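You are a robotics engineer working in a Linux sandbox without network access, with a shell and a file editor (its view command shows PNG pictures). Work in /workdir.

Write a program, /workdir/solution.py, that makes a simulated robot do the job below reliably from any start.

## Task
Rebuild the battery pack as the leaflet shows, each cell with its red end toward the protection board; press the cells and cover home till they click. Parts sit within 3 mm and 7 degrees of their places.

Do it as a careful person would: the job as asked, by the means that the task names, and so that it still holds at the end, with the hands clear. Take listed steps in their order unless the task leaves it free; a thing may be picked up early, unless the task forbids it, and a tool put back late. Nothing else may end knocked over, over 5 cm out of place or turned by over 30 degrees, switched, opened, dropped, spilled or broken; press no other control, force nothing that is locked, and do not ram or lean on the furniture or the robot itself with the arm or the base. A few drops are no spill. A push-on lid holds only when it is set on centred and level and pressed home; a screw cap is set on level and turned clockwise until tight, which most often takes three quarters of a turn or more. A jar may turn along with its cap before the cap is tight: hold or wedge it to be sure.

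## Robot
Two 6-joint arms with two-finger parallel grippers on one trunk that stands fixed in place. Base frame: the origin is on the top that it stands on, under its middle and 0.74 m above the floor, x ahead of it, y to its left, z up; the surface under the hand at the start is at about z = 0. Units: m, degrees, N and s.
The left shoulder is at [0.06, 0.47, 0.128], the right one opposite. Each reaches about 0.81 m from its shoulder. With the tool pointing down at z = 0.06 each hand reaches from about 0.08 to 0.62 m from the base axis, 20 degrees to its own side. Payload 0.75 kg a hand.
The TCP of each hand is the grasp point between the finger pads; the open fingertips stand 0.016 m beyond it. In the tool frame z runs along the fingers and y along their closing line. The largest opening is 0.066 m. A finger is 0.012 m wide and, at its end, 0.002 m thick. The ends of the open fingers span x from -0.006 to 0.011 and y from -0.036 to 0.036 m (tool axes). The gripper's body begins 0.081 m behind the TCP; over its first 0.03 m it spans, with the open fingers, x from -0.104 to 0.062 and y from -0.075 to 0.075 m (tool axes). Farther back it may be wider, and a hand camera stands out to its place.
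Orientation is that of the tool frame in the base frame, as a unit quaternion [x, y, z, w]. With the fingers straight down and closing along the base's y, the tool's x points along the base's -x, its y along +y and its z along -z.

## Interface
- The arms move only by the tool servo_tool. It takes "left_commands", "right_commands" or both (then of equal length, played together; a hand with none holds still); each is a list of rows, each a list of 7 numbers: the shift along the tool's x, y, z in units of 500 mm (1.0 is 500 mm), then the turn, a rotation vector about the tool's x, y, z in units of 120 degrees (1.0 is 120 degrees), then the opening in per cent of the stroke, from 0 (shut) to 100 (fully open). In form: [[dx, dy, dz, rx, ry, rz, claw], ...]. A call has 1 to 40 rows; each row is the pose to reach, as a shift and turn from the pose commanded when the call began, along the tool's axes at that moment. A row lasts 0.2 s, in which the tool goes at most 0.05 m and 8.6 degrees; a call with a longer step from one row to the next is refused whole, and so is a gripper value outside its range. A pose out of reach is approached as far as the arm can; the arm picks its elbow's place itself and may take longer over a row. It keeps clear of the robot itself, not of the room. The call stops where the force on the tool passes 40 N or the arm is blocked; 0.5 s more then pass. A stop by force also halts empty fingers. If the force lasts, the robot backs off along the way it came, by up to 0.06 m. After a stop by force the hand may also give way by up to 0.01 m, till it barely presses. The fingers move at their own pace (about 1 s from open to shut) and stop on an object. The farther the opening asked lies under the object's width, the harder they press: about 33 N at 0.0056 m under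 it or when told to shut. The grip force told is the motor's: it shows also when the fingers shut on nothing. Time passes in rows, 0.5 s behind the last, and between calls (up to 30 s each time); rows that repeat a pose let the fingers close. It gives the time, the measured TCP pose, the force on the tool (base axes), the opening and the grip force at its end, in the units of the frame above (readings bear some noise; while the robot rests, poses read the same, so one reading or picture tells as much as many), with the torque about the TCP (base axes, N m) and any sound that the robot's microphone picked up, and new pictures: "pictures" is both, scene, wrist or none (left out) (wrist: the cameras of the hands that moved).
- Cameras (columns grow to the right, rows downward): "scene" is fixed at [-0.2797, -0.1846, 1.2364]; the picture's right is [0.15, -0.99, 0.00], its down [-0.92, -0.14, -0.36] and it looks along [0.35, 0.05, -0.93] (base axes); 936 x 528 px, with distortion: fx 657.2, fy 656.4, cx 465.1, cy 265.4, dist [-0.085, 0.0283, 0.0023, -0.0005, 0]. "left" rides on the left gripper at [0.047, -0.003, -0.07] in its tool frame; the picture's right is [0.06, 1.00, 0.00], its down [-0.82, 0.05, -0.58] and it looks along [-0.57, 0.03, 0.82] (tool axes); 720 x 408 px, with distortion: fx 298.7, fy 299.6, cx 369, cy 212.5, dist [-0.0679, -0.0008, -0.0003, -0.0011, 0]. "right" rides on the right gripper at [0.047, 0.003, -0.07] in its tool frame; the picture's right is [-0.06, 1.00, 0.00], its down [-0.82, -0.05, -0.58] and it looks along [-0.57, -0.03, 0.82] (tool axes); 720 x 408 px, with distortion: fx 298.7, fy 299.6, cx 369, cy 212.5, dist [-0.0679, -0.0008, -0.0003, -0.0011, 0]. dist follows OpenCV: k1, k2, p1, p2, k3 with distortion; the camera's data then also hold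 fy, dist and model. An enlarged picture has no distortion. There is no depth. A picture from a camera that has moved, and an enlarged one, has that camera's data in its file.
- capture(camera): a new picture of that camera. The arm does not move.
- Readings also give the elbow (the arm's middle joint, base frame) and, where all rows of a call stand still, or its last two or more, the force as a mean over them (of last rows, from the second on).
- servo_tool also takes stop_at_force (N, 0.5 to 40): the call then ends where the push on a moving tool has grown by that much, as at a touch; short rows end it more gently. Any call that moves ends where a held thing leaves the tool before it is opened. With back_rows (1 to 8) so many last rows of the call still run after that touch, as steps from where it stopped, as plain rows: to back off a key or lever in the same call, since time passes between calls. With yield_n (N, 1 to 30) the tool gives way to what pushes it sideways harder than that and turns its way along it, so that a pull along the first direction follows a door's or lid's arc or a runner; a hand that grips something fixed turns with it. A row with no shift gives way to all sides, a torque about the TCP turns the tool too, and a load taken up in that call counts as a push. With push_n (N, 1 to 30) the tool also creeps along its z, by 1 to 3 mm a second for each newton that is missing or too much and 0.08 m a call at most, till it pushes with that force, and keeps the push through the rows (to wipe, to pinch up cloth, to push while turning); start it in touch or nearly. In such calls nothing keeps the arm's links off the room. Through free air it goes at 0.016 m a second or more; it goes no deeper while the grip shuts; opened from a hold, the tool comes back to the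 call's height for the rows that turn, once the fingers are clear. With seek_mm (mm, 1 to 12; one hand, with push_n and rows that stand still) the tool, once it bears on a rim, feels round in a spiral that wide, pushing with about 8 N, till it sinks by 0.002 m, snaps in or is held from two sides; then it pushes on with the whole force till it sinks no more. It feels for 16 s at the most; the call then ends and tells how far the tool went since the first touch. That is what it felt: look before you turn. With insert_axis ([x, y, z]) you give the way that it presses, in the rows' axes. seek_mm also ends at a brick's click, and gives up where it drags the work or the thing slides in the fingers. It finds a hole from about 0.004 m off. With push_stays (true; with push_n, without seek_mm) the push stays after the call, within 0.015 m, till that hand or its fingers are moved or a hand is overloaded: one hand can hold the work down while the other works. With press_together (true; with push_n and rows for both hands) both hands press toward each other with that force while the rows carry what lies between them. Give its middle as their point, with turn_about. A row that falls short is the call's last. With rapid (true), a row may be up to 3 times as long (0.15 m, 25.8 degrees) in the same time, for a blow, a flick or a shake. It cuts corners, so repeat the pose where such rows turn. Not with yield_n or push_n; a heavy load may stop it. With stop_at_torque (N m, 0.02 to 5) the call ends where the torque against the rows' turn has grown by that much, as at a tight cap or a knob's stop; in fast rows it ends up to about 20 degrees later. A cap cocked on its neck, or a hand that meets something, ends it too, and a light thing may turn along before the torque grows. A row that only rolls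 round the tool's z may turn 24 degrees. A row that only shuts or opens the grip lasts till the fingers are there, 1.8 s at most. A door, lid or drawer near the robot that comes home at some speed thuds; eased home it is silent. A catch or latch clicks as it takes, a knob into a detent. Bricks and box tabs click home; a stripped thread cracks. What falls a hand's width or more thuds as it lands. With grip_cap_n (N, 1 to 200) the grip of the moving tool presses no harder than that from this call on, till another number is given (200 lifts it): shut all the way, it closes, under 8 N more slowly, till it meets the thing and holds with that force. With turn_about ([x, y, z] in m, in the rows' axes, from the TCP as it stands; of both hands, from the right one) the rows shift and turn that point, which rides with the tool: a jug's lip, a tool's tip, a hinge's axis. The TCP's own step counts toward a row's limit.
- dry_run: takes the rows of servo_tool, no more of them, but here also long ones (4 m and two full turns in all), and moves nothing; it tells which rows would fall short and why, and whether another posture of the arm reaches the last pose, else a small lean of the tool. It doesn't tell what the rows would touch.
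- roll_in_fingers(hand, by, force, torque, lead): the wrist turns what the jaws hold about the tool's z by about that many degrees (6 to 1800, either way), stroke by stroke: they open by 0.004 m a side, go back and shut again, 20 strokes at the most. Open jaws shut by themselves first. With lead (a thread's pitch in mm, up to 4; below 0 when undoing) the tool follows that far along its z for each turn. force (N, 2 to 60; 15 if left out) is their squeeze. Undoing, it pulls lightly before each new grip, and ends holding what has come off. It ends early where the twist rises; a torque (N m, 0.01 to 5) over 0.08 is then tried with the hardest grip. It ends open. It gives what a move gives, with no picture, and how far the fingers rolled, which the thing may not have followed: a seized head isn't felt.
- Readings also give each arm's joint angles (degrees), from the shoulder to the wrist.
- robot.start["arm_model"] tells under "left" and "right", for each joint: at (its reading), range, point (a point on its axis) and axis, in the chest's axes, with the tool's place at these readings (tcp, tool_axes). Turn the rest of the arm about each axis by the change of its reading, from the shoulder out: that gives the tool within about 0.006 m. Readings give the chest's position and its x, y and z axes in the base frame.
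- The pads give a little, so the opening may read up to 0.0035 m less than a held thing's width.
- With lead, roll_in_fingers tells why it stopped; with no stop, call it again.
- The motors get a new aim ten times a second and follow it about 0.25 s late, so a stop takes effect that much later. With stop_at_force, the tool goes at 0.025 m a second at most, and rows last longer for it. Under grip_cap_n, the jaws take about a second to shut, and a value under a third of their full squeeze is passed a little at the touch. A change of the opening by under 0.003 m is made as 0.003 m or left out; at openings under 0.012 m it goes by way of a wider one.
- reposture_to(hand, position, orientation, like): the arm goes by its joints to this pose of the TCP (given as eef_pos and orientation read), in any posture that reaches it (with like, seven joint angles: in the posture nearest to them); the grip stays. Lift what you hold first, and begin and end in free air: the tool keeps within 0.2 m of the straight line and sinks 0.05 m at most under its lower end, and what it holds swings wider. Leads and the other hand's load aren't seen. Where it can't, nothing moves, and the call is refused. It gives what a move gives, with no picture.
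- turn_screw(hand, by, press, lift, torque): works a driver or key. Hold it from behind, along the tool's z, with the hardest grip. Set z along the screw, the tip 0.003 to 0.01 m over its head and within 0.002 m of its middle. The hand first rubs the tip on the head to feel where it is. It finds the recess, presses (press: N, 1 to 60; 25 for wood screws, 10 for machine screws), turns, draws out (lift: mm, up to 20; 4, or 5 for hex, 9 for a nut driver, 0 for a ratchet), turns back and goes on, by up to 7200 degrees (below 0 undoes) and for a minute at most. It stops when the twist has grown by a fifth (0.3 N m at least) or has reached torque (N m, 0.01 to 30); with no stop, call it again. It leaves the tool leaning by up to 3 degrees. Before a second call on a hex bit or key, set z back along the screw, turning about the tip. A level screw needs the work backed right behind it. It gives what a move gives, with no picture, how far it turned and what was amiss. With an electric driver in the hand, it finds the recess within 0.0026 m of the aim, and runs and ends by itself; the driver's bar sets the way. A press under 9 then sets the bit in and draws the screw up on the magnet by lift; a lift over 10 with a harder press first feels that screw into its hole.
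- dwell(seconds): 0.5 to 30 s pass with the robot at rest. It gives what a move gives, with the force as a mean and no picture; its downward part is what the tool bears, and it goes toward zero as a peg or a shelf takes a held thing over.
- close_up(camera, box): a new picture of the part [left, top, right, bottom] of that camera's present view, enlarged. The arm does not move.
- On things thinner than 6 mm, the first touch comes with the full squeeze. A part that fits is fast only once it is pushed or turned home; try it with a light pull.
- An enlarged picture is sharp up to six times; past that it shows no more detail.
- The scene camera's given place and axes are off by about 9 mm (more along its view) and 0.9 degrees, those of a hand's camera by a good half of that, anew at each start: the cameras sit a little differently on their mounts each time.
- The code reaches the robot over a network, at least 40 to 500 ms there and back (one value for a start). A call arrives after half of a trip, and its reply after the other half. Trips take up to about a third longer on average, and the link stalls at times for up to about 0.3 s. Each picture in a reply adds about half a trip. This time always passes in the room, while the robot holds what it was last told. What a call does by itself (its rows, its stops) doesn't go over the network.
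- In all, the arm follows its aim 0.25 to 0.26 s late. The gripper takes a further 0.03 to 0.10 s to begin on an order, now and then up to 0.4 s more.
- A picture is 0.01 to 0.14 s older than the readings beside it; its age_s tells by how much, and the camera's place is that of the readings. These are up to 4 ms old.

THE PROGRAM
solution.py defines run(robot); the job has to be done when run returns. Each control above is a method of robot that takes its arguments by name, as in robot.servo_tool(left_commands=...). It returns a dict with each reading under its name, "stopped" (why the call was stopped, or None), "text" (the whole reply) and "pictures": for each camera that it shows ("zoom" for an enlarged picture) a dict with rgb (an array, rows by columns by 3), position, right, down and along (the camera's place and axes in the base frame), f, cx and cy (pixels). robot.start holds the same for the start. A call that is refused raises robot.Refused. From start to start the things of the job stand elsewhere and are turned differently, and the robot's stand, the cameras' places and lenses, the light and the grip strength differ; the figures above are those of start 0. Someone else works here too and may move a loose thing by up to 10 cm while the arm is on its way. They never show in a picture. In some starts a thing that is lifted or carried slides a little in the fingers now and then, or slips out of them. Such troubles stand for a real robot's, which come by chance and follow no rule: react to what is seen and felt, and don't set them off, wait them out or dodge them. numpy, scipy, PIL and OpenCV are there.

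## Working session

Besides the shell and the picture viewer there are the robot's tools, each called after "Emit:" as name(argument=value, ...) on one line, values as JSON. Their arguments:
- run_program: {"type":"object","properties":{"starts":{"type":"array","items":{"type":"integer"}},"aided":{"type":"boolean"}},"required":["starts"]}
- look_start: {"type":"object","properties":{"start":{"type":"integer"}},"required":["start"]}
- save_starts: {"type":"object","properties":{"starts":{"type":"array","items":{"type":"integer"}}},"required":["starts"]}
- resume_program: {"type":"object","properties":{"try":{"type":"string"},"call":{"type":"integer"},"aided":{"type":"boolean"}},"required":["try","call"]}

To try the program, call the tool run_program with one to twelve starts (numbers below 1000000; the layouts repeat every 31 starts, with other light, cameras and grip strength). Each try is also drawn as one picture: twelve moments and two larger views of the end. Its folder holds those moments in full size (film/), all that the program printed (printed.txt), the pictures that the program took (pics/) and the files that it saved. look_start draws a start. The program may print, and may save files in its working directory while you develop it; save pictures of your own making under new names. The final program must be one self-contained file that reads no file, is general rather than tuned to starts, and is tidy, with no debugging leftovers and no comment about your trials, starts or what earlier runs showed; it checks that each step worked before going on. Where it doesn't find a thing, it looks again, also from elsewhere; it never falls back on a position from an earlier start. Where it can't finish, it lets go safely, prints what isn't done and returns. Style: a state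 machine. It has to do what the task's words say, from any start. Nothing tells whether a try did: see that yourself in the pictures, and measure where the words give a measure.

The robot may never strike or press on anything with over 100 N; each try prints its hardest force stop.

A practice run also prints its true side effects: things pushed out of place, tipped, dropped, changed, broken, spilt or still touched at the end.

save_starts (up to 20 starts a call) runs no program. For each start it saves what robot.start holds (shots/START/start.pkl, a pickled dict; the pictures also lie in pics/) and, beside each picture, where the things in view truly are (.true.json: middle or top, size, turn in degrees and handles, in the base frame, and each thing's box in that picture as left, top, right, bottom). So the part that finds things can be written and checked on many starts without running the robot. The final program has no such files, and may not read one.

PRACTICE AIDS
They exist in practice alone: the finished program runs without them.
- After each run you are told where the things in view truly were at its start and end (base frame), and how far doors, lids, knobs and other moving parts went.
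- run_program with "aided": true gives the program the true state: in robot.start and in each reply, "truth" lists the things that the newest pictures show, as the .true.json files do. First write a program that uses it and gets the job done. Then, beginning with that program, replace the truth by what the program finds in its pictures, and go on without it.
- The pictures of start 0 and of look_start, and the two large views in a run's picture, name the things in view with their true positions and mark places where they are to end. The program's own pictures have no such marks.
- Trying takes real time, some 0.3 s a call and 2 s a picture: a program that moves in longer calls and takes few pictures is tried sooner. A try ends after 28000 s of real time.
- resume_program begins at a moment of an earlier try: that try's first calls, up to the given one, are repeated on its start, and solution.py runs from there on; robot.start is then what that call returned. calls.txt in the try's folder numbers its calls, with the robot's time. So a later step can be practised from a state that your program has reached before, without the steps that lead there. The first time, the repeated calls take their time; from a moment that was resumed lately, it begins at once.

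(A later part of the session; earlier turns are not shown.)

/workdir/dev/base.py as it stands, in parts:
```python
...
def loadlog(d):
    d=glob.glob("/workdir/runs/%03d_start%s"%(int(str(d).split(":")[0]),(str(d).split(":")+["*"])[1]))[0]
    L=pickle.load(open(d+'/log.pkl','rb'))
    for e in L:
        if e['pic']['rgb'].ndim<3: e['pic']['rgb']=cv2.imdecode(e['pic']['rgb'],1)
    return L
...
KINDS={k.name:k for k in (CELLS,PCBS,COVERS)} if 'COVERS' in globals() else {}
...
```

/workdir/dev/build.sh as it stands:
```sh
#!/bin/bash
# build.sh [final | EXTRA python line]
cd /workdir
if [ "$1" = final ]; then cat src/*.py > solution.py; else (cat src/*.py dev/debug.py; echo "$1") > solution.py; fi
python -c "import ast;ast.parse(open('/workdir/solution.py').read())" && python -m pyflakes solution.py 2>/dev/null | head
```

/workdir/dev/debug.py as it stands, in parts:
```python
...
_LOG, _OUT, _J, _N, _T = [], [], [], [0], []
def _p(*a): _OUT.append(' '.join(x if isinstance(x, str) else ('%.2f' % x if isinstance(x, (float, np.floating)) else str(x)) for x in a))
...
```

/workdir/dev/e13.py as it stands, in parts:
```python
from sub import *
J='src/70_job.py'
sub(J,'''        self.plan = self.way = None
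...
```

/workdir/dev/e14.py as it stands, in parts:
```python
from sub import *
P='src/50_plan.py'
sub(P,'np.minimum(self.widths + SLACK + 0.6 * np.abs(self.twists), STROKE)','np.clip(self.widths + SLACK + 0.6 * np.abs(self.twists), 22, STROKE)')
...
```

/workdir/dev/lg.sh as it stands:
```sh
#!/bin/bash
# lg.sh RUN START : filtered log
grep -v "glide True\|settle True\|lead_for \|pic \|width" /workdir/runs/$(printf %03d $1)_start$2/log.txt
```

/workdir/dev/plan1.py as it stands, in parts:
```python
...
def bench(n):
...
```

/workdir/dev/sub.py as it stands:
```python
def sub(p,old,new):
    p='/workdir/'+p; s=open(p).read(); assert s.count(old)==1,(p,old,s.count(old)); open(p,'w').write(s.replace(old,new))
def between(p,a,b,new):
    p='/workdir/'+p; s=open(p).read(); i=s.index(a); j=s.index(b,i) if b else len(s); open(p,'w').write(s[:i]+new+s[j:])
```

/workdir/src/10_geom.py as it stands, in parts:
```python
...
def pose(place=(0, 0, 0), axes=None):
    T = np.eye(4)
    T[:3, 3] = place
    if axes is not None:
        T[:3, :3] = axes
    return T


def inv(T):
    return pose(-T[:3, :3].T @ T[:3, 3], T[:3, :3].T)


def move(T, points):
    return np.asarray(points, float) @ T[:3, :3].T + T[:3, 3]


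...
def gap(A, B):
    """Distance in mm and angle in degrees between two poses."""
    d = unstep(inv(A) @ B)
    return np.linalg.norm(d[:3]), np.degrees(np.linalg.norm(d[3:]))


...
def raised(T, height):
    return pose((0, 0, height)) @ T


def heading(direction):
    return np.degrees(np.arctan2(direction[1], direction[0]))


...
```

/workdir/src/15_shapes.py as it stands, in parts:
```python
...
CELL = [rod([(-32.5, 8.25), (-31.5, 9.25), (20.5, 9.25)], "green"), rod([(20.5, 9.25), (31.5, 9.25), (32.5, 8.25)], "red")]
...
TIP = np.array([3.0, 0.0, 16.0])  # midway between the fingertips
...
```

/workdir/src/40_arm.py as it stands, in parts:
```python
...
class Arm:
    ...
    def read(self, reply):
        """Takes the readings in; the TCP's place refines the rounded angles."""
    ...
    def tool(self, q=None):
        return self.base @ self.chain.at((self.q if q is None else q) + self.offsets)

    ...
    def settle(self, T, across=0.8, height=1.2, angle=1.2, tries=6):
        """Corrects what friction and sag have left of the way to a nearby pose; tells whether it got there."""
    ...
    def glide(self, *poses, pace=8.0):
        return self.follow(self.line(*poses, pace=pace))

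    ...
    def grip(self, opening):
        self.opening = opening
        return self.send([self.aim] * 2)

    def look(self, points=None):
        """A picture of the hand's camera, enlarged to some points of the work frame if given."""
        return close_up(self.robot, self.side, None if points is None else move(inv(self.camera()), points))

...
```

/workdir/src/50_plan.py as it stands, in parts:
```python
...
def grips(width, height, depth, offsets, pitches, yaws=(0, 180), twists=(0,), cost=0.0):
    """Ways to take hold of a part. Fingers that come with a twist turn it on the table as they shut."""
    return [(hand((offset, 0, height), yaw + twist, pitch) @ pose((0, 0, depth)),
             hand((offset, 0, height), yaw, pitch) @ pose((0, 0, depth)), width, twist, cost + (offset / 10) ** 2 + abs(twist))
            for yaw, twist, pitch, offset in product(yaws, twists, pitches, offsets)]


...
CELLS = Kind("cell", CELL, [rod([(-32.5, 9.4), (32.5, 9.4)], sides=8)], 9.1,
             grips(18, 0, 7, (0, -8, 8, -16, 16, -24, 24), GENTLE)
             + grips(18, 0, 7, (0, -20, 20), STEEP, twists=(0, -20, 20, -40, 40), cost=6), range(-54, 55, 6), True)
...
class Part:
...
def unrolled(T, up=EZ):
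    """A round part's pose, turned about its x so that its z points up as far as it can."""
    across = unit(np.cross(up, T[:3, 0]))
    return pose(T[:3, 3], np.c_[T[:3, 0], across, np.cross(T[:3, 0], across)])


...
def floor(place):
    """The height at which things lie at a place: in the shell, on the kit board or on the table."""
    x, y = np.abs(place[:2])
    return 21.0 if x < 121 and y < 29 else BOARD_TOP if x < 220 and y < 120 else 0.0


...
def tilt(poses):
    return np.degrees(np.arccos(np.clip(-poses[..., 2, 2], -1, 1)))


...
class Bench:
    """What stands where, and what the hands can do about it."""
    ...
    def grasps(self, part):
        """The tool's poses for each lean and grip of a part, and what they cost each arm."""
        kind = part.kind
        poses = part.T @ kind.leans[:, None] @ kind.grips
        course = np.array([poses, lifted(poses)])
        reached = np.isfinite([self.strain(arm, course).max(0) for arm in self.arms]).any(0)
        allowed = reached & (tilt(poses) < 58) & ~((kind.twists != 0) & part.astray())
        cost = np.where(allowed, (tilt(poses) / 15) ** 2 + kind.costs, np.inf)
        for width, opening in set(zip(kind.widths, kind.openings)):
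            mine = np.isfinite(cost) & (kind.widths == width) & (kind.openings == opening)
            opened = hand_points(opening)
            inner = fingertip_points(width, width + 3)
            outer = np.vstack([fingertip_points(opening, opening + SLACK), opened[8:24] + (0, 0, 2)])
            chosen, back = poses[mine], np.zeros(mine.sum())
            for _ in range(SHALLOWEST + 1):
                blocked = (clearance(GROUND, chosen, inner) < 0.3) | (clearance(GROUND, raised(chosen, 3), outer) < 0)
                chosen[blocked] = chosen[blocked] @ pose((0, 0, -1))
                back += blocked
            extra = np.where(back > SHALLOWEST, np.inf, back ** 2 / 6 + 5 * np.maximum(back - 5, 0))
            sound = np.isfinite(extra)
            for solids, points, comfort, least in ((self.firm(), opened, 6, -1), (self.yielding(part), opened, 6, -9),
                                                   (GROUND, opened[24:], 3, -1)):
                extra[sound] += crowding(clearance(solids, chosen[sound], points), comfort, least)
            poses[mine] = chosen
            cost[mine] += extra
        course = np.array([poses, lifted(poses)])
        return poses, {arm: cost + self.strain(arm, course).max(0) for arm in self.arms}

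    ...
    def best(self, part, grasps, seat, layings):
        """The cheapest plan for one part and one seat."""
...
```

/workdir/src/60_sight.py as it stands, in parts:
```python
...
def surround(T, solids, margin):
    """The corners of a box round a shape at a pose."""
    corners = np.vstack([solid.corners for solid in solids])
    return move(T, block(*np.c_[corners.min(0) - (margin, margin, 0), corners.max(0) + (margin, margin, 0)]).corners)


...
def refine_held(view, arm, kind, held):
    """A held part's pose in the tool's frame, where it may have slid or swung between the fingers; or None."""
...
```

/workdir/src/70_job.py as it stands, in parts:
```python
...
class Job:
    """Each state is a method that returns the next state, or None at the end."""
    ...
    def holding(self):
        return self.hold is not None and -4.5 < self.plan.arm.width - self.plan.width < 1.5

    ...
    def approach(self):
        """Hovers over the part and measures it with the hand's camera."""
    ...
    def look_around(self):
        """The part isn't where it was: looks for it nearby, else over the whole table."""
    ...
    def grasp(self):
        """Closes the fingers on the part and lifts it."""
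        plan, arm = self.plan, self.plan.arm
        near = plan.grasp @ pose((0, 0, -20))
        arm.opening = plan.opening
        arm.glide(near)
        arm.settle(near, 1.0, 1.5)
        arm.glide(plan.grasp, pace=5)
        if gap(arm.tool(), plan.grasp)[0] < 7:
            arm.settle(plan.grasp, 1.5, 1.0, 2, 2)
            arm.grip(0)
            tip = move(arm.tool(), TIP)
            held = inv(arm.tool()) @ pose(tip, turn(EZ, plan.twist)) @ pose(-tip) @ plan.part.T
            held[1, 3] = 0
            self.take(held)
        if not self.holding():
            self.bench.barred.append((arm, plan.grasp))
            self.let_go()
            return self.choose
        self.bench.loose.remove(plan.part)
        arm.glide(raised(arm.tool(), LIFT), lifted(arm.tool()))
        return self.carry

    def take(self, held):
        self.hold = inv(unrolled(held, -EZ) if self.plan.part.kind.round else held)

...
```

```bash
cd /workdir/dev; tail -n 40 u3.py u4.py u5.py t54.py | cut -c1-220; ls ../shots | tr '\n' ' '
```

```text
==> u3.py <==
from base import *
import base
D=[]
for d in sorted(glob.glob('/workdir/runs/0*_start*')):
    r=int(d.split('/')[-1][:3])
    if r not in (25,26,27,29,31,33): continue
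    L=pickle.load(open(d+'/log.pkl','rb'))
    for k,e in enumerate(L):
        if e['name']=='carry' and e.get('part',('',))[0].startswith('prot') and e.get('hold') is not None and L[k-1]['name'] in('approach',) or (e['name']=='grasp' and r==33):
            P=e['part'][1]
            if abs(P[2,0])<0.03 and abs(P[2,1])<0.03:
                e['pic']['rgb']=cv2.imdecode(e['pic']['rgb'],1); e['tag']=d.split('/')[-1]; D.append(e)
pickle.dump(D,open('u3.pkl','wb')); print(len(D))

==> u4.py <==
from base import *
D=pickle.load(open('u3.pkl','rb'))
D=[(View.of(e['pic']),LoggedArm(e),inv(e['hold']),e['tag']) for e in D]
def model(cx=11.07,z1=18.85,tx=10.2,z2=19.75,hz=1.6,hr=2.36,bx=21.95,hole=True,by=8.92):
    return [block((-bx,bx),(-by,by),(0,1.6),"green"),Solid([rectangle((-x,x),(-y,y),z) for x,y,z in ((cx,4.48,1.6),(cx,4.48,z1),(tx,3.6,z2))],"cream"),*[post(s*17.5,0,(hz,hz+.1),hr,"red",True) for s in SIDES if hole]]
def ev(name,S,dp=6,show=False):
    R=[]
    for v,a,h,tag in D:
        if abs(h[0,0])<0.9: continue
        F=fit_outline(v,S,inv(a.mount)@h,[4,2,4,4,dp,3],[3,2,1.5,1,0.7],a.blinds(),spacing=3); T=a.mount@F.T
        R.append([*(T-h)[:3,3],np.degrees(np.arcsin(T[2,0])-np.arcsin(h[2,0]))*np.sign(-h[0,0]),F.support])
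        if show: print(tag,np.array(R[-1]))
    R=np.array(R); print(name.ljust(22),len(R),'med',np.median(R,0),'mad',1.48*np.median(abs(R-np.median(R,0)),0))
if __name__=='__main__':
    ev('now',model(),show=True); ev('dp2',model(),2); ev('dp1',model(),1); ev('dp.5',model(),.5)
    ev('nohole',model(hole=False)); ev('hz.8',model(hz=.8,hr=2.25)); ev('hz.4',model(hz=.4,hr=2.25)); ev('z-.4',model(z1=18.45,z2=19.35)); ev('tx10',model(tx=9.9)); ev('cx',model(cx=10.9,tx=10)); ev('bx',model(bx=22.1));

==> u5.py <==
from u4 import *
A=[]
for d in sorted(glob.glob('/workdir/runs/0*_start*')):
    r=int(d.split('/')[-1][:3])
    if r not in (25,29,31): continue
    L=pickle.load(open(d+'/log.pkl','rb'))
    for k,e in enumerate(L[:-1]):
        if e['name']=='approach' and e.get('part',('',))[0].startswith('prot') and L[k+1]['name']=='carry':
            P=L[k+1]['part'][1]
            if abs(P[2,0])<0.03 and abs(P[2,1])<0.03:
                e['pic']['rgb']=cv2.imdecode(e['pic']['rgb'],1); A.append((View.of(e['pic']),LoggedArm(e),P))
def ev2(name,S):
    R=[]
    for v,a,P in A:
        F=fit_outline(v,S,inv(a.camera())@P,[6]*6,[3,2,1,1,0.7],a.blinds(),spacing=3); T=a.camera()@F.T
        sg=np.sign(T[:3,0]@a.tool()[:3,0])
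        R.append([T[2,3]-floor(T[:3,3]),np.degrees(np.arcsin(T[2,0]))*sg,np.degrees(np.arcsin(T[2,1])),F.support])
    R=np.array(R); print('   table'.ljust(22),len(R),'med',np.median(R,0),'mad',1.48*np.median(abs(R-np.median(R,0)),0),R[:,3].mean())
for k in (dict(),dict(cx=10.95,z1=18.5,z2=19.5,tx=10),dict(cx=10.9,z1=18.4,z2=19.4,tx=10),dict(cx=10.8,z1=18.6,z2=19.6,tx=9.9),dict(cx=11,z1=18.2,z2=19.3,tx=10),dict(cx=10.9,z1=18.4,z2=19.4,tx=10,bx=21.85)):
    print(k); ev('held',model(**k)); ev2('',model(**k))

==> t54.py <==
from base import *
out=[]
for d in sorted(glob.glob('/workdir/runs/02[0-9]_*/log.pkl')):
    r,s=d.split('/')[-2].split('_start')
    try: L=loadlog(f'{int(r)}:{s}')
    except Exception as x: continue
    for i,e in enumerate(L):
        if e['name']=='approach' and e.get('part') and e['part'][0]=='protection board':
            out.append((r,s,i,e))
pickle.dump(out,open('t54.pkl','wb'))
for r,s,i,e in out:
    v=View.of(e['pic']); a=LoggedArm(e); T=refine_part(v,a.camera(),Part(PCBS,e['part'][1]),a.blinds())
    if T is None: print(r,s,i,None); continue
    f=fit_outline(v,PCB,inv(a.camera())@T,[1]*6,[0.7],a.blinds(),spacing=3)
    print(r,s,i,T[:3,3].round(1),'p%.1f r%.1f'%(np.degrees(np.arcsin(T[2,0])),np.degrees(np.arcsin(T[2,1]))),'%.2f %.2f'%(f.support,f.found[f.ends].mean()),['%.2f'%f.found[f.owner==k].mean() for k in (0,1)])
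0 1 10 1000 1001 1002 1003 1004 1005 1006 1007 1008 11 12 13 14 15 16 17 18 19 2 20 21 22 23 24 25 26 27 28 29 3 30 31 32 33 4 5 50009 50010 50011 50012 50013 50014 50015 50016 50017 50018 50019 50020 50021 50022 50023 50024 50025 50026 50027 50028 6 7 70 700029 700030 700031 700032 700033 700034 700035 700036 700037 700038 700039 700040 700041 700042 700043 700044 700045 700046 700047 700048 71 73 74 76 77 78 8 80 81 82 83 9 91 
```

```bash
cd /workdir/dev; cat > v1.py <<'E'
from plan1 import *
import re
def state(tag, idx):
    r,s=tag.split(':'); L=loadlog(tag); e=L[idx]; B=bench(int(s)%31)
    txt=open(glob.glob('/workdir/runs/%03d_start%s/log.txt'%(int(r),s))[0]).read()
    x=np.array(re.findall(r'   x \[(.*?)\] res',txt,re.S)[-1].split(),float)
    for a,own in zip(B.arms,x[6:].reshape(2,12)): a.base=e['base']; a.offsets=own[:6]
    B.loose=[Part(KINDS[n],T) for n,T in e['loose']]
    for n,T in e['placed']:
        for seat in B.seats:
            if gap(seat.poses[0],T)[0]<1: seat.filled=True
    return B,e
def options(B,part,n=12):
    poses,costs=B.grasps(part); k=part.kind; out=[]
    for arm,c in costs.items():
        for i in np.argsort(c.ravel())[:400]:
            l,g=np.unravel_index(i,c.shape)
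            if np.isfinite(c[l,g]): out.append((c[l,g],arm.side,k.twists[g],poses[l,g],l,g))
    out.sort(key=lambda o:o[0]); seen={}
    for c,side,tw,T,l,g in out:
        if seen.get(tw,0)>=2: continue
        seen[tw]=seen.get(tw,0)+1
        rel=inv(part.T)@T; back=np.linalg.norm((part.T@k.leans[l]@k.grips[g]-T)[:3,3])
        print('  %.1f %s tw %d tilt %.0f lean %.0f back %.0f tip'%(c,side,tw,tilt(T),np.degrees(np.arcsin(T[2,1])),back),move(T,TIP),'rel',move(rel,TIP))
if __name__=='__main__':
    L=loadlog(sys.argv[1])
    if len(sys.argv)==2: print([(i,e['name']) for i,e in enumerate(L)]); sys.exit()
    for i in sys.argv[2:]:
        B,e=state(sys.argv[1],int(i)); part=min(B.loose,key=lambda p:gap(p.T,e['part'][1])[0]); print(part.kind.name,part.T[:3,3],heading(part.T[:3,0])); options(B,part)
E
python v1.py 34:420030; python v1.py 31:420015
```

```text
[(0, 'begin'), (1, 'survey'), (2, 'survey'), (3, 'calibrate'), (4, 'calibrate'), (5, 'calibrate'), (6, 'calibrate'), (7, 'calibrate'), (8, 'calibrate'), (9, 'calibrate'), (10, 'calibrate'), (11, 'calibrate'), (12, 'calibrate'), (13, 'approach'), (14, 'carry'), (15, 'check'), (16, 'approach'), (17, 'carry'), (18, 'approach'), (19, 'carry'), (20, 'approach'), (21, 'carry'), (22, 'approach'), (23, 'carry'), (24, 'approach'), (25, 'carry'), (26, 'approach'), (27, 'look_around'), (28, 'reconsider'), (29, 'approach'), (30, 'survey'), (31, 'search'), (32, 'search'), (33, 'search'), (34, 'reconsider'), (35, 'reconsider'), (36, 'reconsider'), (37, 'reconsider'), (38, 'reconsider'), (39, 'reconsider'), (40, 'reconsider'), (41, 'reconsider'), (42, 'reconsider')]
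[(0, 'begin'), (1, 'survey'), (2, 'survey'), (3, 'calibrate'), (4, 'calibrate'), (5, 'calibrate'), (6, 'calibrate'), (7, 'calibrate'), (8, 'calibrate'), (9, 'calibrate'), (10, 'calibrate'), (11, 'calibrate'), (12, 'calibrate'), (13, 'search'), (14, 'approach'), (15, 'carry'), (16, 'check'), (17, 'approach'), (18, 'carry'), (19, 'approach'), (20, 'carry'), (21, 'approach'), (22, 'carry'), (23, 'approach'), (24, 'carry'), (25, 'approach'), (26, 'survey'), (27, 'search'), (28, 'approach'), (29, 'carry'), (30, 'approach'), (31, 'approach'), (32, 'survey'), (33, 'search')]
```

```bash
cd /workdir/dev; python v1.py 34:420030 29 35; python v1.py 31:420015 30 31; python v1.py 34:420034 34;  ./lg.sh 31 420015 | cut -c1-240 | sed -n '/call 2[2][0-9]/,$p' | head -60
```

```text
cell [ 141.92 -266.76    9.1 ] -36.54783431963815
  49.8 right tw 0 tilt 49 lean -48 back 9 tip [ 123.28 -251.11   10.  ] rel [-24.28   1.47   1.33]
  49.9 right tw 0 tilt 49 lean 48 back 9 tip [ 123.28 -251.11   10.  ] rel [-24.28   1.47   1.33]
cell [ 135.45 -274.32    9.1 ] -40.07780565391374
cell [  29.69 -212.87    6.86] 150.22772325025036
  42.0 right tw 0 tilt 42 lean 42 back 9 tip [  23.39 -207.72    8.24] rel [ 8.   -1.34  1.49]
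  42.2 right tw 0 tilt 42 lean -42 back 9 tip [  23.39 -207.72    8.24] rel [ 8.   -1.34  1.49]
  102.6 right tw -40 tilt 53 lean -9 back 8 tip [  46.87 -222.02    7.72] rel [-19.47  -0.59   0.61]
cell [  28.61 -211.63    9.1 ] 149.9363971777489
  19.7 right tw 0 tilt 42 lean 42 back 6 tip [  21.35 -208.2     8.35] rel [ 8.    0.67 -0.74]
  19.9 right tw 0 tilt 42 lean 42 back 6 tip [  28.27 -212.21    8.36] rel [ 0.    0.67 -0.74]
  78.7 right tw -40 tilt 52 lean -9 back 5 tip [  46.25 -223.2     7.89] rel [-21.06   1.17  -1.22]
  80.1 right tw -40 tilt 49 lean -14 back 7 tip [  45.92 -221.65    9.12] rel [-20.   0.   0.]
cell [ -88.59 -134.07    9.1 ] -2.836273768338305
  6.8 left tw 0 tilt 30 lean 30 back 4 tip [ -88.62 -135.57    6.5 ] rel [-0.  -1.5 -2.6]
  6.8 left tw 0 tilt 30 lean -30 back 4 tip [ -88.62 -135.57    6.5 ] rel [-0.  -1.5 -2.6]
  44.9 left tw -20 tilt 49 lean 0 back 5 tip [-107.17 -133.66    7.41] rel [-18.6   -0.51  -1.34]
  49.1 left tw -20 tilt 45 lean -0 back 5 tip [-107.26 -133.62    7.31] rel [-18.69  -0.48  -1.44]
  53.1 left tw -40 tilt 33 lean -1 back 3 tip [ -86.98 -135.52    5.74] rel [ 1.62 -1.36 -3.39]
  53.5 left tw -40 tilt 37 lean -1 back 3 tip [ -86.81 -135.68    5.9 ] rel [ 1.8  -1.51 -3.24]
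   ! call 225 right stopped in row 7 (right hand): the held thing left the tool; the commanded pose is now the measured one ['stopped in row 7 (right hand): the held thing left the tool; the commanded pose is now the measured one'] [-1.1 -1
      glide False (38.7 -194.0 52.1|t36) [ 1.5 -1.9 -2.4] [-1.1 -1.6  0.9]
> carry call 225
> recover call 225
      grip True 25.00 24.80 (39.2 -193.6 51.7|t36)
> survey call 227
   find_shell (0.1 0.6 -0.4|y0.0 p-0.1 r0.5) 0.79/853(e0.72/292) 0.40/861(e0.03/291) 0.36/842(e0.09/290)
   loose co(20.5 89.4 4.6|y0.3 p-0.3 r-0.0)
> search call 230
   loose co(20.5 89.4 4.6|y0.3 p-0.3 r-0.0) ce(29.7 -212.9 6.9|y150.2 p-0.8 r0.0) ce(-10.2 -160.3 7.4|y-154.6 p-0.6 r0.0)
> choose call 234
   plan cell 2 of the near row left 9.96 (-10.2 -160.3 7.4|y-154.6 p-0.6 r0.0) (-9.8 -161.2 5.7|t30) try 1 twist 0
> approach call 234
   refine_part (-10.6 -160.7 10.6|y-155.0 p0.3 r-0.0) 0.90/234(e0.97/79)
   plan left 6.98 (-9.6 -162.9 6.3|t30)
> grasp call 240
      settle False [-0.6  2.8  2.7] 0.47
      grip True 0 16.80 (-9.5 -164.8 10.0|t30)
> carry call 246
   refine_held (1.6 -0.2 16.1|y-0.2 p-1.5 r0.0) 0.84/165(e0.68/76)
   fit_shell [-0.5 -0.3 -0.5 -0.2  0.5  0. ] 0.95/484(e0.82/71)
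> lay call 250
      grip True 25.00 24.80 (-11.9 -16.4 29.4|t2)
> press call 260
   ! call 266 left None ['heard: snap'] [-3.   5.5 14.2]
> choose call 269
   plan cell 1 of the near row right 42.71 (29.7 -212.9 6.9|y150.2 p-0.8 r0.0) (23.4 -207.7 8.2|t42) try 2 twist 0
> approach call 269
   refine_part (28.6 -211.6 9.1|y149.9 p-0.0 r-0.0) 0.97/270(e1.00/79)
   plan right 20.66 (21.3 -208.2 8.4|t42)
> grasp call 275
      settle False [1.1 1.  1.1] 0.34
      grip True 0 0.00 (15.7 -210.1 14.9|t43)
      grip True 25.00 24.80 (15.7 -210.8 14.6|t43)
   ! call 284 right None ["right hand out of reach, approached as far as the arm can: row 1 (row 1: the arm would meet the robot's body; short by 0.007 m and 0.0 degrees)"] [-0.1 -0.9  0.9]
      glide False (15.7 -210.8 14.6|t43) [  0.   0. -30.] [-0.1 -0.9  0.9]
> choose call 284
   plan cell 1 of the near row right 21.07 (28.6 -211.6 9.1|y149.9 p-0.0 r0.0) (21.3 -208.2 8.4|t42) try 3 twist 0
> approach call 284
   dry right hand would fall short: row 2, 3, 4 (row 2: the arm would meet the robot's body; short by 0.001 m and 3.0 degrees; another posture of the arm reaches the last pose)
   plan right 21.07 (21.3 -208.2 8.4|t42)
> choose call 285
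   plan cell 1 of the near row right 27.33 (28.6 -211.6 9.1|y149.9 p-0.0 r0.0) (35.5 -215.6 9.1|t43) try 4 twist 0
> approach call 285
   refine_part (23.4 -222.4 9.1|y146.5 p-0.2 r0.0) 0.99/196(e1.00/56)
   plan right 30.46 (23.4 -222.4 9.1|t48)
> grasp call 288
      settle False [-0.7  1.6  1.3] 0.35
      grip True 0 16.00 (21.7 -226.0 11.4|t48)
   ! call 295 right stopped in row 3 (right hand): the held thing left the tool; the commanded pose is now the measured one ['stopped in row 3 (right hand): the held thing left the tool; the commanded pose is now the measured one'] [-0.3 -0
      glide False (22.9 -225.9 25.3|t48) [  1.3   0.1 -31.1] [-0.3 -0.6  1.1]
> carry call 295
> recover call 295
      grip True 25.00 24.80 (22.7 -226.0 25.5|t48)
> survey call 297
   find_shell (0.0 0.5 -0.2|y0.0 p-0.1 r0.5) 0.78/878(e0.72/292) 0.39/887(e0.03/291) 0.41/869(e0.13/293)
   loose co(20.5 89.4 4.6|y0.3 p-0.3 r-0.0)
> search call 300
   loose co(20.5 89.4 4.6|y0.3 p-0.3 r-0.0) ce(15.8 -246.0 8.8|y93.3 p-0.6 r0.0)
> choose call 304
```

```bash
cd /workdir; for d in runs/032* runs/033* runs/035*; do echo == $d; grep -h "RES" $d/log.txt | cut -c1-230; done | head -80
```

```text
== runs/032_start420015
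RES 36 A left tilt 36 lean -36 at [ -10.8 -160.7   10.3] plan z 7.0 F [1.1 3.3 1.1] [-0.8  4.1 -1. ] miss [ 1.5 -3.   3.9] w 16.8 held (10.6 -0.1 18.1|y-0.2 p1.9 r-0.0)
RES 36 B right tilt 37 lean 36 at [  38.2 -180.4    9.1] plan z 7.5 F [ 1.6 -1.8  8.2] [ 1.6 -0.3  5. ] miss [ 0.2 -0.3 -0.6] w 16.8 held (2.0 0.0 14.8|y179.8 p7.2 r-0.0)
RES 36 C right tilt 37 lean -36 at [  37.6 -189.4    9.1] plan z 7.5 F [1.1 1.1 2. ] [-0.9 -2.7  2. ] miss [ 1.3 -1.4 -0.3] w 16.8 held (10.8 -0.1 16.4|y0.0 p8.2 r-0.0)
RES 36 D right tilt 37 lean -36 at [  39.2 -195.4    9.1] plan z 7.5 F [4.4 1.  9.7] [1.8 0.6 5.7] miss [ 0.1  0.7 -0.4] w 16.8 held (12.1 -0.3 16.5|y-1.0 p8.9 r-0.1)
RES 36 E right tilt 37 lean -36 at [  37.7 -192.5    9.1] plan z 7.5 F [ 2.9 -0.2  7.1] [2.5 2.  6.5] miss [-0.7  0.8 -0.7] w 16.8 held (10.7 -0.2 15.9|y-0.3 p8.8 r-0.1)
RES 42 A right tilt 42 lean 42 at [  38.5 -192.9    9.1] plan z 8.2 F [1.6 5.  6. ] [-1.1  1.7  3.7] miss [ 0.4  0.5 -0.2] w 16.8 held (-22.0 0.4 16.9|y179.1 p0.4 r0.0)
RES 42 B right tilt 42 lean -42 at [  38.2 -188.7    9.1] plan z 8.4 F [4.1 9.  5.7] [2.7 5.2 3.2] miss [ 1.4 -1.2 -0.8] w 16.8 held (27.0 -0.1 16.1|y-0.0 p0.7 r-0.0)
RES 42 C right tilt 42 lean -42 at [  36.2 -188.8    9.1] plan z 8.4 F [-1.6 -5.8  1.4] [-1.5 -5.8  1.4] miss [-0.7  0.1 -0.4] w 16.8 held (10.5 -0.2 15.9|y-0.4 p0.6 r-0.0)
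RES 42 D right tilt 42 lean -42 at [  42.2 -198.7    9.1] plan z 8.3 F [3.5 3.  6.7] [1.7 1.9 4.8] miss [-0.4 -0.5  0.2] w 16.8 held (26.2 -0.2 17.8|y0.0 p1.0 r-0.0)
RES 42 E right tilt 42 lean 42 at [  36.6 -189.9    9.1] plan z 8.4 F [1.9 1.5 5.4] [1.6 0.3 3.3] miss [-0.4 -0.3 -0.9] w 16.8 held (-21.7 0.6 16.6|y178.7 p0.4 r0.0)
RES 48 A right tilt 48 lean -48 at [  36.7 -188.7    9.1] plan z 9.1 F [ 0.8  2.3 -2.1] [ 0.8  3.3 -1.1] miss [-0.7  0.5  4.4] w 0.0 EMPTY
RES 48 B right tilt 48 lean 48 at [  44.8 -202.5    9.1] plan z 9.2 F [5.2 9.4 7.6] [1.4 2.1 2.9] miss [ 1.6 -1.2 -0.2] w 16.4 held (-22.9 0.2 18.2|y179.4 p-0.4 r0.0)
RES 48 C right tilt 48 lean 48 at [  45.9 -207.6    9.1] plan z 9.3 F [0.  3.  1.3] [ 0.  -2.3  2.8] miss [ 0.1 -0.  -0. ] w 16.8 held (-4.5 0.1 19.0|y179.9 p5.4 r0.0)
RES 48 D left tilt 48 lean -48 at [  36.2 -188.7    9.1] plan z 9.3 F [-0.1 11.1  7.6] [-1.1  3.2  4. ] miss [2.2 0.5 2.5] w 16.4 held (14.1 0.0 17.9|y0.3 p-2.3 r-0.0)
RES 48 E right tilt 48 lean -48 at [  38.  -186.9    9.1] plan z 9.1 F [-0.2 -0.1  3.2] [-0.1 -2.8  5.8] miss [ 0.4 -0.9 -0.1] w 16.4 held (10.8 -0.1 17.9|y0.1 p0.1 r-0.0)
== runs/032_start420016
RES 36 A right tilt 36 lean 36 at [  67.  -198.9    9.1] plan z 6.7 F [ 4.7 -1.7  2.6] [0.9 0.3 0.4] miss [-0.6 -6.4  2. ] w 16.9 held (3.2 0.1 16.9|y180.0 p0.7 r0.0)
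RES 36 B right tilt 36 lean -36 at [  67.3 -204.6    9.1] plan z 7.0 F [  1.8 -11.4  12.1] [ 0.8 -6.5  7.6] miss [-0.5 -1.1 -0.1] w 16.9 held (11.3 -0.0 15.1|y0.3 p4.9 r0.0)
RES 36 C right tilt 36 lean -36 at [  66.8 -200.     9.1] plan z 7.0 F [2.3 0.8 3.2] [2.  3.4 4.9] miss [0.3 0.7 0.3] w 16.9 held (11.1 -0.1 15.6|y0.2 p4.8 r0.0)
RES 36 D right tilt 36 lean 36 at [  67.2 -199.3    9.1] plan z 6.7 F [3.  0.7 7.2] [ 1.1 -0.7  4.6] miss [-1.1  1.5  0.7] w 17.0 held (-4.2 0.2 15.1|y179.4 p-0.2 r-0.0)
RES 36 E right tilt 36 lean 36 at [  67.7 -199.8    9.1] plan z 6.7 F [3.9 6.3 9.7] [3.2 3.8 7. ] miss [-1.8  0.5 -0.1] w 17.0 held (4.8 0.1 14.6|y179.7 p0.8 r0.0)
RES 42 A right tilt 43 lean 42 at [  69.4 -212.3    9.1] plan z 8.4 F [4.6 4.1 9.7] [2.3 3.9 6.8] miss [-0.1  0.2 -0.5] w 16.9 held (3.9 0.2 16.6|y179.9 p-9.1 r-0.0)
RES 42 B right tilt 42 lean -42 at [  68.5 -199.9    9.1] plan z 8.4 F [ 2.5 -1.9  8.6] [ 0.6 -1.6  5.9] miss [ 0.3 -0.2 -0.9] w 17.0 held (2.9 -0.1 14.7|y0.1 p-0.2 r-0.0)
RES 42 C right tilt 42 lean 42 at [  66.  -199.8    9.1] plan z 8.4 F [1.2 0.7 2.7] [2.  0.6 2.7] miss [-0.6 -0.2 -0.3] w 16.9 held (3.7 0.1 16.5|y179.9 p0.5 r0.0)
RES 42 D right tilt 42 lean -42 at [  69.8 -203.7    9.1] plan z 8.4 F [4.5 0.5 7.6] [2.  0.9 5.1] miss [-0.1  0.8  0.8] w 16.9 held (2.6 -0.2 17.6|y0.3 p6.1 r0.1)
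RES 42 E right tilt 42 lean 42 at [  67.  -202.3    9.1] plan z 8.4 F [1.3 6.  4.6] [-0.2  3.2  4.2] miss [-0.1  0.4 -0.7] w 16.9 held (3.3 0.1 16.5|y-179.2 p-0.0 r-0.0)
RES 48 A right tilt 48 lean -48 at [  70.5 -228.3    9.1] plan z 9.1 F [ 2.6 -2.   9. ] [ 0.9 -1.8  5.9] miss [ 0.2  0.2 -0.6] w 16.9 held (3.2 -0.1 16.2|y0.7 p-2.5 r-0.0)
RES 48 B right tilt 48 lean -48 at [  68.1 -200.8    9.1] plan z 9.2 F [ 3.6 -4.6  9.6] [ 1.1 -1.2  6.5] miss [ 0.2 -3.2  0.7] w 16.6 held (11.0 0.0 17.5|y0.3 p-1.5 r-0.0)
RES 48 C right tilt 48 lean -48 at [  66.7 -199.3    9.1] plan z 9.1 F [ 1.3 -0.3  3.7] [ 1.4 -0.4  4.6] miss [ 0.6 -0.9  0.2] w 16.8 held (3.2 0.0 16.9|y0.1 p-2.7 r-0.0)
RES 48 D right tilt 48 lean 48 at [  68.1 -198.6    9.1] plan z 9.1 F [ 1.8 -1.2  6.1] [1.1 1.3 4.5] miss [-1.1  0.7  0.8] w 16.4 held (11.7 0.2 19.5|y-179.9 p-0.2 r-0.0)
RES 48 E right tilt 48 lean -48 at [  69.5 -198.4    9.1] plan z 9.1 F [ 4.2 -1.9  8.2] [ 0.7 -0.3  6.8] miss [-0.1 -2.1  0.4] w 16.7 held (2.5 -0.1 18.1|y0.3 p-0.1 r-0.0)
== runs/033_start420000
== runs/033_start420008
== runs/033_start420013
== runs/033_start420021
== runs/033_start420023
== runs/035_start420030
```

```bash
cd /workdir/dev; cp -r ../src ../src_bak35; python - <<'E'
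from sub import *
sub('src/70_job.py','''        arm.glide(plan.grasp, pace=5)
        if gap(arm.tool(), plan.grasp)[0] < 7:
''','''        arm.glide(plan.grasp, pace=5)
        if gap(arm.tool(), plan.grasp)[0] > 4:  # an open finger may rest on something beside the part
            arm.grip(plan.width + 2)
        if gap(arm.tool(), plan.grasp)[0] < 7:
''')
sub('src/50_plan.py','''            poses[mine] = chosen
''','''            chosen[:, :3, 3] += chosen[:, :3, 2] * np.clip(back - 5, 0, 3)[:, None]  # a shallow grip is taken in touch
            poses[mine] = chosen
''')
E
cat > lean2.py <<'E'
MAX_CALLS = 5000
_grasps = Bench.grasps
WANT = [None]
def _g2(s, part):
    poses, costs = _grasps(s, part)
    if WANT[0] is not None:
        lean = np.abs(np.degrees(np.arcsin(np.clip(poses[..., 2, 1], -1, 1))))
        pen = 8 * np.abs(lean - WANT[0]) + 100 * (part.kind.twists != 0)
        costs = {a: c + pen for a, c in costs.items()}
    return poses, costs
Bench.grasps = _g2
RES = []
def _exp(s):
    near = lambda: min((p for p in s.bench.loose if p.kind is CELLS), key=lambda p: np.linalg.norm(p.T[:2, 3] - SPOT))
    part = near(); home = part.T.copy(); seat = s.bench.seats[4]
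    for lean in TRIALS:
        WANT[0] = lean; s.bench.barred = []
        for _ in range(3):
            s.plan = s.bench.best(part, s.bench.grasps(part), seat, {a: np.zeros((1, len(CELLS.grips))) for a in s.arms})
            if not np.isfinite(s.plan.cost): nxt = None; break
            nxt = s.approach()
            if nxt == s.grasp: break
            if nxt == s.look_around:
                s.look_around(); s.bench.barred = []; part = near()
        if nxt != s.grasp: RES.append('%s no plan' % lean); continue
        plan, arm = s.plan, s.plan.arm; n0 = len(_OUT); at = part.T[:3, 3].copy()
        nxt = s.grasp()
        out = '%s %s t%.0f l%.0f at %s z %.1f ' % (lean, arm.side, tilt(plan.grasp), np.degrees(np.arcsin(plan.grasp[2, 1])), at, move(plan.grasp, TIP)[2]) + ' | '.join(x.strip()[5:] for x in _OUT[n0:][3:] if 'grip' in x or 'glide' in x)[:170]
        if nxt == s.carry: s.bench.loose.append(part)
        if s.holding():
            view = arm.look(surround(arm.tool() @ inv(s.hold), CELL, 22))
            held = refine_held(view, arm, CELLS, inv(s.hold))
            out += ' HELD ' + ('%.1f' % held[2, 3] if held is not None else 'None')
            if held is not None: s.take(held)
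            T = arm.tool() @ inv(s.hold)
            goal = pose(np.r_[home[:2, 3], 9.1 + floor(home[:3, 3])] - T[:3, 3]) @ arm.tool()
            arm.glide(raised(goal, 12)); arm.settle(raised(goal, 12)); arm.glide(raised(goal, 0.5), pace=3)
            part.T = unrolled(arm.tool() @ inv(s.hold))
            s.hold = None; arm.grip(23); arm.glide(raised(arm.tool(), 3) @ pose((0, 0, -30)))
        else: out += ' LOST' if nxt == s.carry else ' EMPTY'
        s.hold = None
        RES.append(out); _p('RES', out)
    print('\n'.join(RES))
    return s.finish
Job.choose = _exp
E
./build.sh "$(cat lean2.py)
SPOT=(-89,-134); TRIALS=[30,30,36,30,36,30]"
```

```text
(no output)
```

Emit:
run_program(starts=[420034], aided=true)

```text
start 420034: the program ran to its end; ended at 326 s after 171 calls; force stops 0; side effects: none; picture: runs/036_start420034/film.png
truly, at the start (base frame, m): green protection board middle [0.102, -0.186, 0.01], turned -78.0 degrees; green cell middle [0.097, 0.216, 0.016], turned 52.0 degrees; green cell middle [0.049, 0.14, 0.009], turned -94.0 degrees; green cell middle [0.068, 0.068, 0.015], turned 12.0 degrees; green cell middle [0.102, -0.114, 0.015], turned 81.0 degrees; green cell middle [0.216, 0.241, 0.014], turned 86.0 degrees; green cell middle [0.283, 0.264, 0.014], turned 175.0 degrees; battery cover middle [0.271, 0.03, 0.014], turned -90.0 degrees; battery leaflet middle [0.428, 0.05, 0.133], turned -90.0 degrees; battery shell middle [0.183, 0.05, 0.019], turned -90.0 degrees; beige kit board middle [0.183, 0.05, 0.006], turned -90.0 degrees; grey tray middle [0.288, 0.425, 0.02], turned -90.0 degrees; yellow cloth middle [0.296, 0.446, 0.023], its own corners [[0.317, 0.335, 0.005], [0.327, 0.449, 0.005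], [0.217, 0.522, 0.005], [0.351, 0.414, 0.005]], 21% lying open; netbook leaflet middle [0.489, 0.13, 0.723], turned -90.0 degrees
truly, at the end (base frame, m): green protection board middle [0.102, -0.186, 0.01], turned -78.0 degrees; green cell middle [0.097, 0.216, 0.016], turned 52.0 degrees; green cell middle [0.051, 0.14, 0.009], turned -97.0 degrees; green cell middle [0.068, 0.068, 0.015], turned 12.0 degrees; green cell middle [0.102, -0.115, 0.015], turned 82.0 degrees; green cell middle [0.216, 0.241, 0.014], turned 86.0 degrees; green cell middle [0.283, 0.263, 0.014], turned 175.0 degrees; battery cover middle [0.271, 0.03, 0.014], turned -90.0 degrees; yellow cloth middle [0.296, 0.446, 0.023], its own corners [[0.317, 0.335, 0.005], [0.327, 0.449, 0.005], [0.217, 0.522, 0.005], [0.351, 0.414, 0.005]], 21% lying open; grey tray middle [0.288, 0.425, 0.02], turned -90.0 degrees
30 left t30 l-30 at [ -88.6 -134.2    9.1] z 6.5  True (-85.8 -131.8 12.6|t30) [2.9 3.9 6.1] [ 5.2  1.4 16.2] | True 20 20.40 (-85.5 -130.7 11.7|t30) | True 27.40 26.50 (-85.6 -133.5 13.3|t30) |  True (-88.5 -135.7 36.0 EMPTY
30 left t32 l-30 at [ -89.2 -145.     9.1] z 6.8  True (-81.0 -142.3 8.7|t32) [-0.3  4.5  1.8] [ 3.6  5.6 12.3] | True 20 20.10 (-81.1 -142.0 7.3|t31) | True 0 17.00 (-80.7 -150.4 6.9|t32) |  True (-90.1 -133.4 54.5|t31 HELD 12.9
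36 left t36 l36 at [ -93.2 -137.3    9.1] z 7.9  True (-99.3 -135.3 11.0|t36) [2.1 2.1 3.1] [0.5 0.9 7. ] | True 20 19.70 (-100.0 -135.6 8.6|t36) | True 0 17.00 (-101.2 -137.6 7.9|t37) |  True (-98.7 -116.0 54.7|t37) [ HELD 14.6
30 left t31 l-30 at [ -89.1 -142.6    9.1] z 6.8  True (-79.9 -142.2 8.5|t31) [0.9 2.6 1.7] [2.8 1.  6.9] | True 0 17.00 (-79.0 -143.4 6.7|t31) |  True (-87.9 -127.0 52.8|t31) [-3.5 -4.7 -4.8] [-0.6 -0.7 -4.2] HELD 12.8
36 left t36 l-36 at [ -89.1 -131.9    9.1] z 7.8  True (-63.3 -130.3 13.6|t36) [2.1 5.3 5.8] [ 5.8  0.5 15.7] | True 20 19.70 (-63.0 -129.4 12.2|t36) | True 26.70 25.80 (-63.3 -131.8 14.6|t36) |  True (-65.5 -135.7 35.3 EMPTY
30 left t30 l30 at [ -89.8 -132.3    9.1] z 6.4  True (-66.3 -131.8 12.8|t30) [-0.2  5.   6.3] [ 6.9  3.3 17.7] | True 20 20.10 (-65.7 -131.0 11.7|t30) | True 27.10 26.50 (-66.1 -133.5 13.6|t31) |  True (-69.8 -138.3 3 EMPTY
Stopped because None. Not done: protection board, cell 1 of the far row, cell 2 of the far row, cell 3 of the far row, cell 1 of the near row, cell 2 of the near row, cell 3 of the near row, cover.
be su ca ca se fi  30 pics 171 calls
```

```bash
cd /workdir/dev; python - <<'E'
from sub import *
sub('src/70_job.py','''        if gap(arm.tool(), plan.grasp)[0] > 4:  # an open finger may rest on something beside the part
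            arm.grip(plan.width + 2)
''','')
sub('src/50_plan.py','''        cost = np.where(allowed, (tilt(poses) / 15) ** 2 + kind.costs, np.inf)
''','''        cost = np.where(allowed, (tilt(poses) / 15) ** 2 + kind.costs, np.inf)
        for _, T in self.barred:  # fingers that close along the same line as in a failed grip are less likely to do
            cost += 15 * (np.abs(poses[..., :3, 1] @ T[:3, 1]) > 0.965) * (gap(T, part.T)[0] < 45)
''')
E
sed -i 's/WANT\[0\] = lean; s.bench.barred = \[\]/WANT[0] = lean; s.bench.barred = [] if lean is not None else s.bench.barred/' lean2.py
./build.sh "$(cat lean2.py)
SPOT=(-89,-134); TRIALS=[None]*7"
```

```text
(no output)
```

Emit:
run_program(starts=[420034], aided=true)

```text
start 420034: the program ran to its end; ended at 333 s after 177 calls; force stops 0; side effects: none; picture: runs/037_start420034/film.png
truly, at the start (base frame, m): green protection board middle [0.102, -0.186, 0.01], turned -78.0 degrees; green cell middle [0.097, 0.216, 0.016], turned 52.0 degrees; green cell middle [0.049, 0.14, 0.009], turned -94.0 degrees; green cell middle [0.068, 0.068, 0.015], turned 12.0 degrees; green cell middle [0.102, -0.114, 0.015], turned 81.0 degrees; green cell middle [0.216, 0.241, 0.014], turned 86.0 degrees; green cell middle [0.283, 0.264, 0.014], turned 175.0 degrees; battery cover middle [0.271, 0.03, 0.014], turned -90.0 degrees; battery leaflet middle [0.428, 0.05, 0.133], turned -90.0 degrees; battery shell middle [0.183, 0.05, 0.019], turned -90.0 degrees; beige kit board middle [0.183, 0.05, 0.006], turned -90.0 degrees; grey tray middle [0.288, 0.425, 0.02], turned -90.0 degrees; yellow cloth middle [0.296, 0.446, 0.023], its own corners [[0.317, 0.335, 0.005], [0.327, 0.449, 0.005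], [0.217, 0.522, 0.005], [0.351, 0.414, 0.005]], 21% lying open; netbook leaflet middle [0.489, 0.13, 0.723], turned -90.0 degrees
truly, at the end (base frame, m): green protection board middle [0.102, -0.186, 0.01], turned -78.0 degrees; green cell middle [0.097, 0.216, 0.016], turned 52.0 degrees; green cell middle [0.049, 0.139, 0.009], turned -96.0 degrees; green cell middle [0.068, 0.068, 0.015], turned 12.0 degrees; green cell middle [0.102, -0.115, 0.015], turned 82.0 degrees; green cell middle [0.216, 0.241, 0.014], turned 86.0 degrees; green cell middle [0.283, 0.263, 0.014], turned 175.0 degrees; battery cover middle [0.271, 0.03, 0.014], turned -90.0 degrees; yellow cloth middle [0.296, 0.446, 0.023], its own corners [[0.317, 0.335, 0.005], [0.327, 0.449, 0.005], [0.217, 0.522, 0.005], [0.351, 0.414, 0.005]], 21% lying open; grey tray middle [0.288, 0.425, 0.02], turned -90.0 degrees
None left t30 l-30 at [ -88.3 -134.3    9.1] z 5.9  True (-78.1 -130.0 12.4|t30) [2.2 6.6 6.5] [ 5.8  2.5 17.3] | True 31.10 30.30 (-78.5 -132.6 14.3|t30) |  True (-81.4 -135.8 36.8|t30) [-2.9 -3.2 -7.5] [ 0.2  1.1 -3. ] EMPTY
None left t30 l30 at [ -90.3 -134.4    9.1] z 6.5  True (-90.3 -131.3 12.5|t30) [-0.1  4.6  6. ] [ 6.6  5.2 18.4] | True 30.80 30.60 (-90.5 -134.2 14.7|t31) |  True (-92.6 -136.2 35.7|t31) [-2.1 -2.  -9. ] [ 0.   0.5 -3. EMPTY
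None left t30 l-30 at [ -88.8 -134.4    9.1] z 6.3  True (-96.5 -129.5 12.5|t30) [0.3 6.1 6.2] [ 5.8  2.8 21. ] | True 31.50 30.90 (-96.8 -132.3 14.4|t31) |  True (-97.4 -135.2 35.5|t30) [-0.6 -2.9 -8.9] [ 0.1  0.3 -3.7] EMPTY
None left t29 l24 at [ -90.  -134.2    9.1] z 6.5  True (-88.7 -135.8 8.6|t29) [ 0.6 -0.4  2.2] [ 1.6  5.2 12.8] | True 0 17.00 (-88.0 -135.7 6.7|t29) |  True (-101.7 -119.8 56.3|t29) [-2.9 -1.3 -2.1] [-0.7 -0.6 -4.1] HELD 14.2
None left t29 l24 at [ -89.9 -137.2    9.1] z 7.3  True (-96.8 -136.9 8.4|t29) [0.6 0.6 1.2] [1.  1.2 7.1] | True 0 17.00 (-97.1 -136.9 6.5|t29) |  True (-111.8 -123.4 55.1|t29) [-3.8 -3.7 -3.2] [-0.3  0.1 -4.2] HELD 16.5
None left t29 l24 at [ -91.2 -136.2    9.1] z 6.4  True (-98.6 -136.9 8.3|t29) [-0.3  0.   1.9] [1.3 3.3 8.9] | True 0 17.00 (-98.2 -136.5 6.4|t29) |  True (-110.8 -121.8 54.0|t29) [-2.1 -2.6 -4.1] [-0.7 -0.7 -4.6] HELD 16.3
None left t29 l24 at [ -89.9 -138.2    9.1] z 6.4  True (-96.7 -139.0 8.4|t29) [ 0.5 -0.3  1.9] [ 1.  -1.1  3.2] | True 0 17.00 (-96.6 -137.4 6.4|t29) |  True (-109.4 -123.3 54.4|t29) [-2.6 -3.5 -3.7] [-0.3 -0.3 -4.9] HELD 16.3
Stopped because None. Not done: protection board, cell 1 of the far row, cell 2 of the far row, cell 3 of the far row, cell 1 of the near row, cell 2 of the near row, cell 3 of the near row, cover.
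be su ca ca se fi  34 pics 177 calls
```

```bash
cd /workdir/dev; python - <<'E'
from sub import *
sub('src/70_job.py','''        near = plan.grasp @ pose((0, 0, -20))
''','''        near = raised(plan.grasp @ pose((0, 0, -8)), 12)
''')
E
./build.sh "$(cat lean2.py)
SPOT=(-89,-134); TRIALS=[30,30,36,30,36,30,42,48]"
```

```text
(no output)
```

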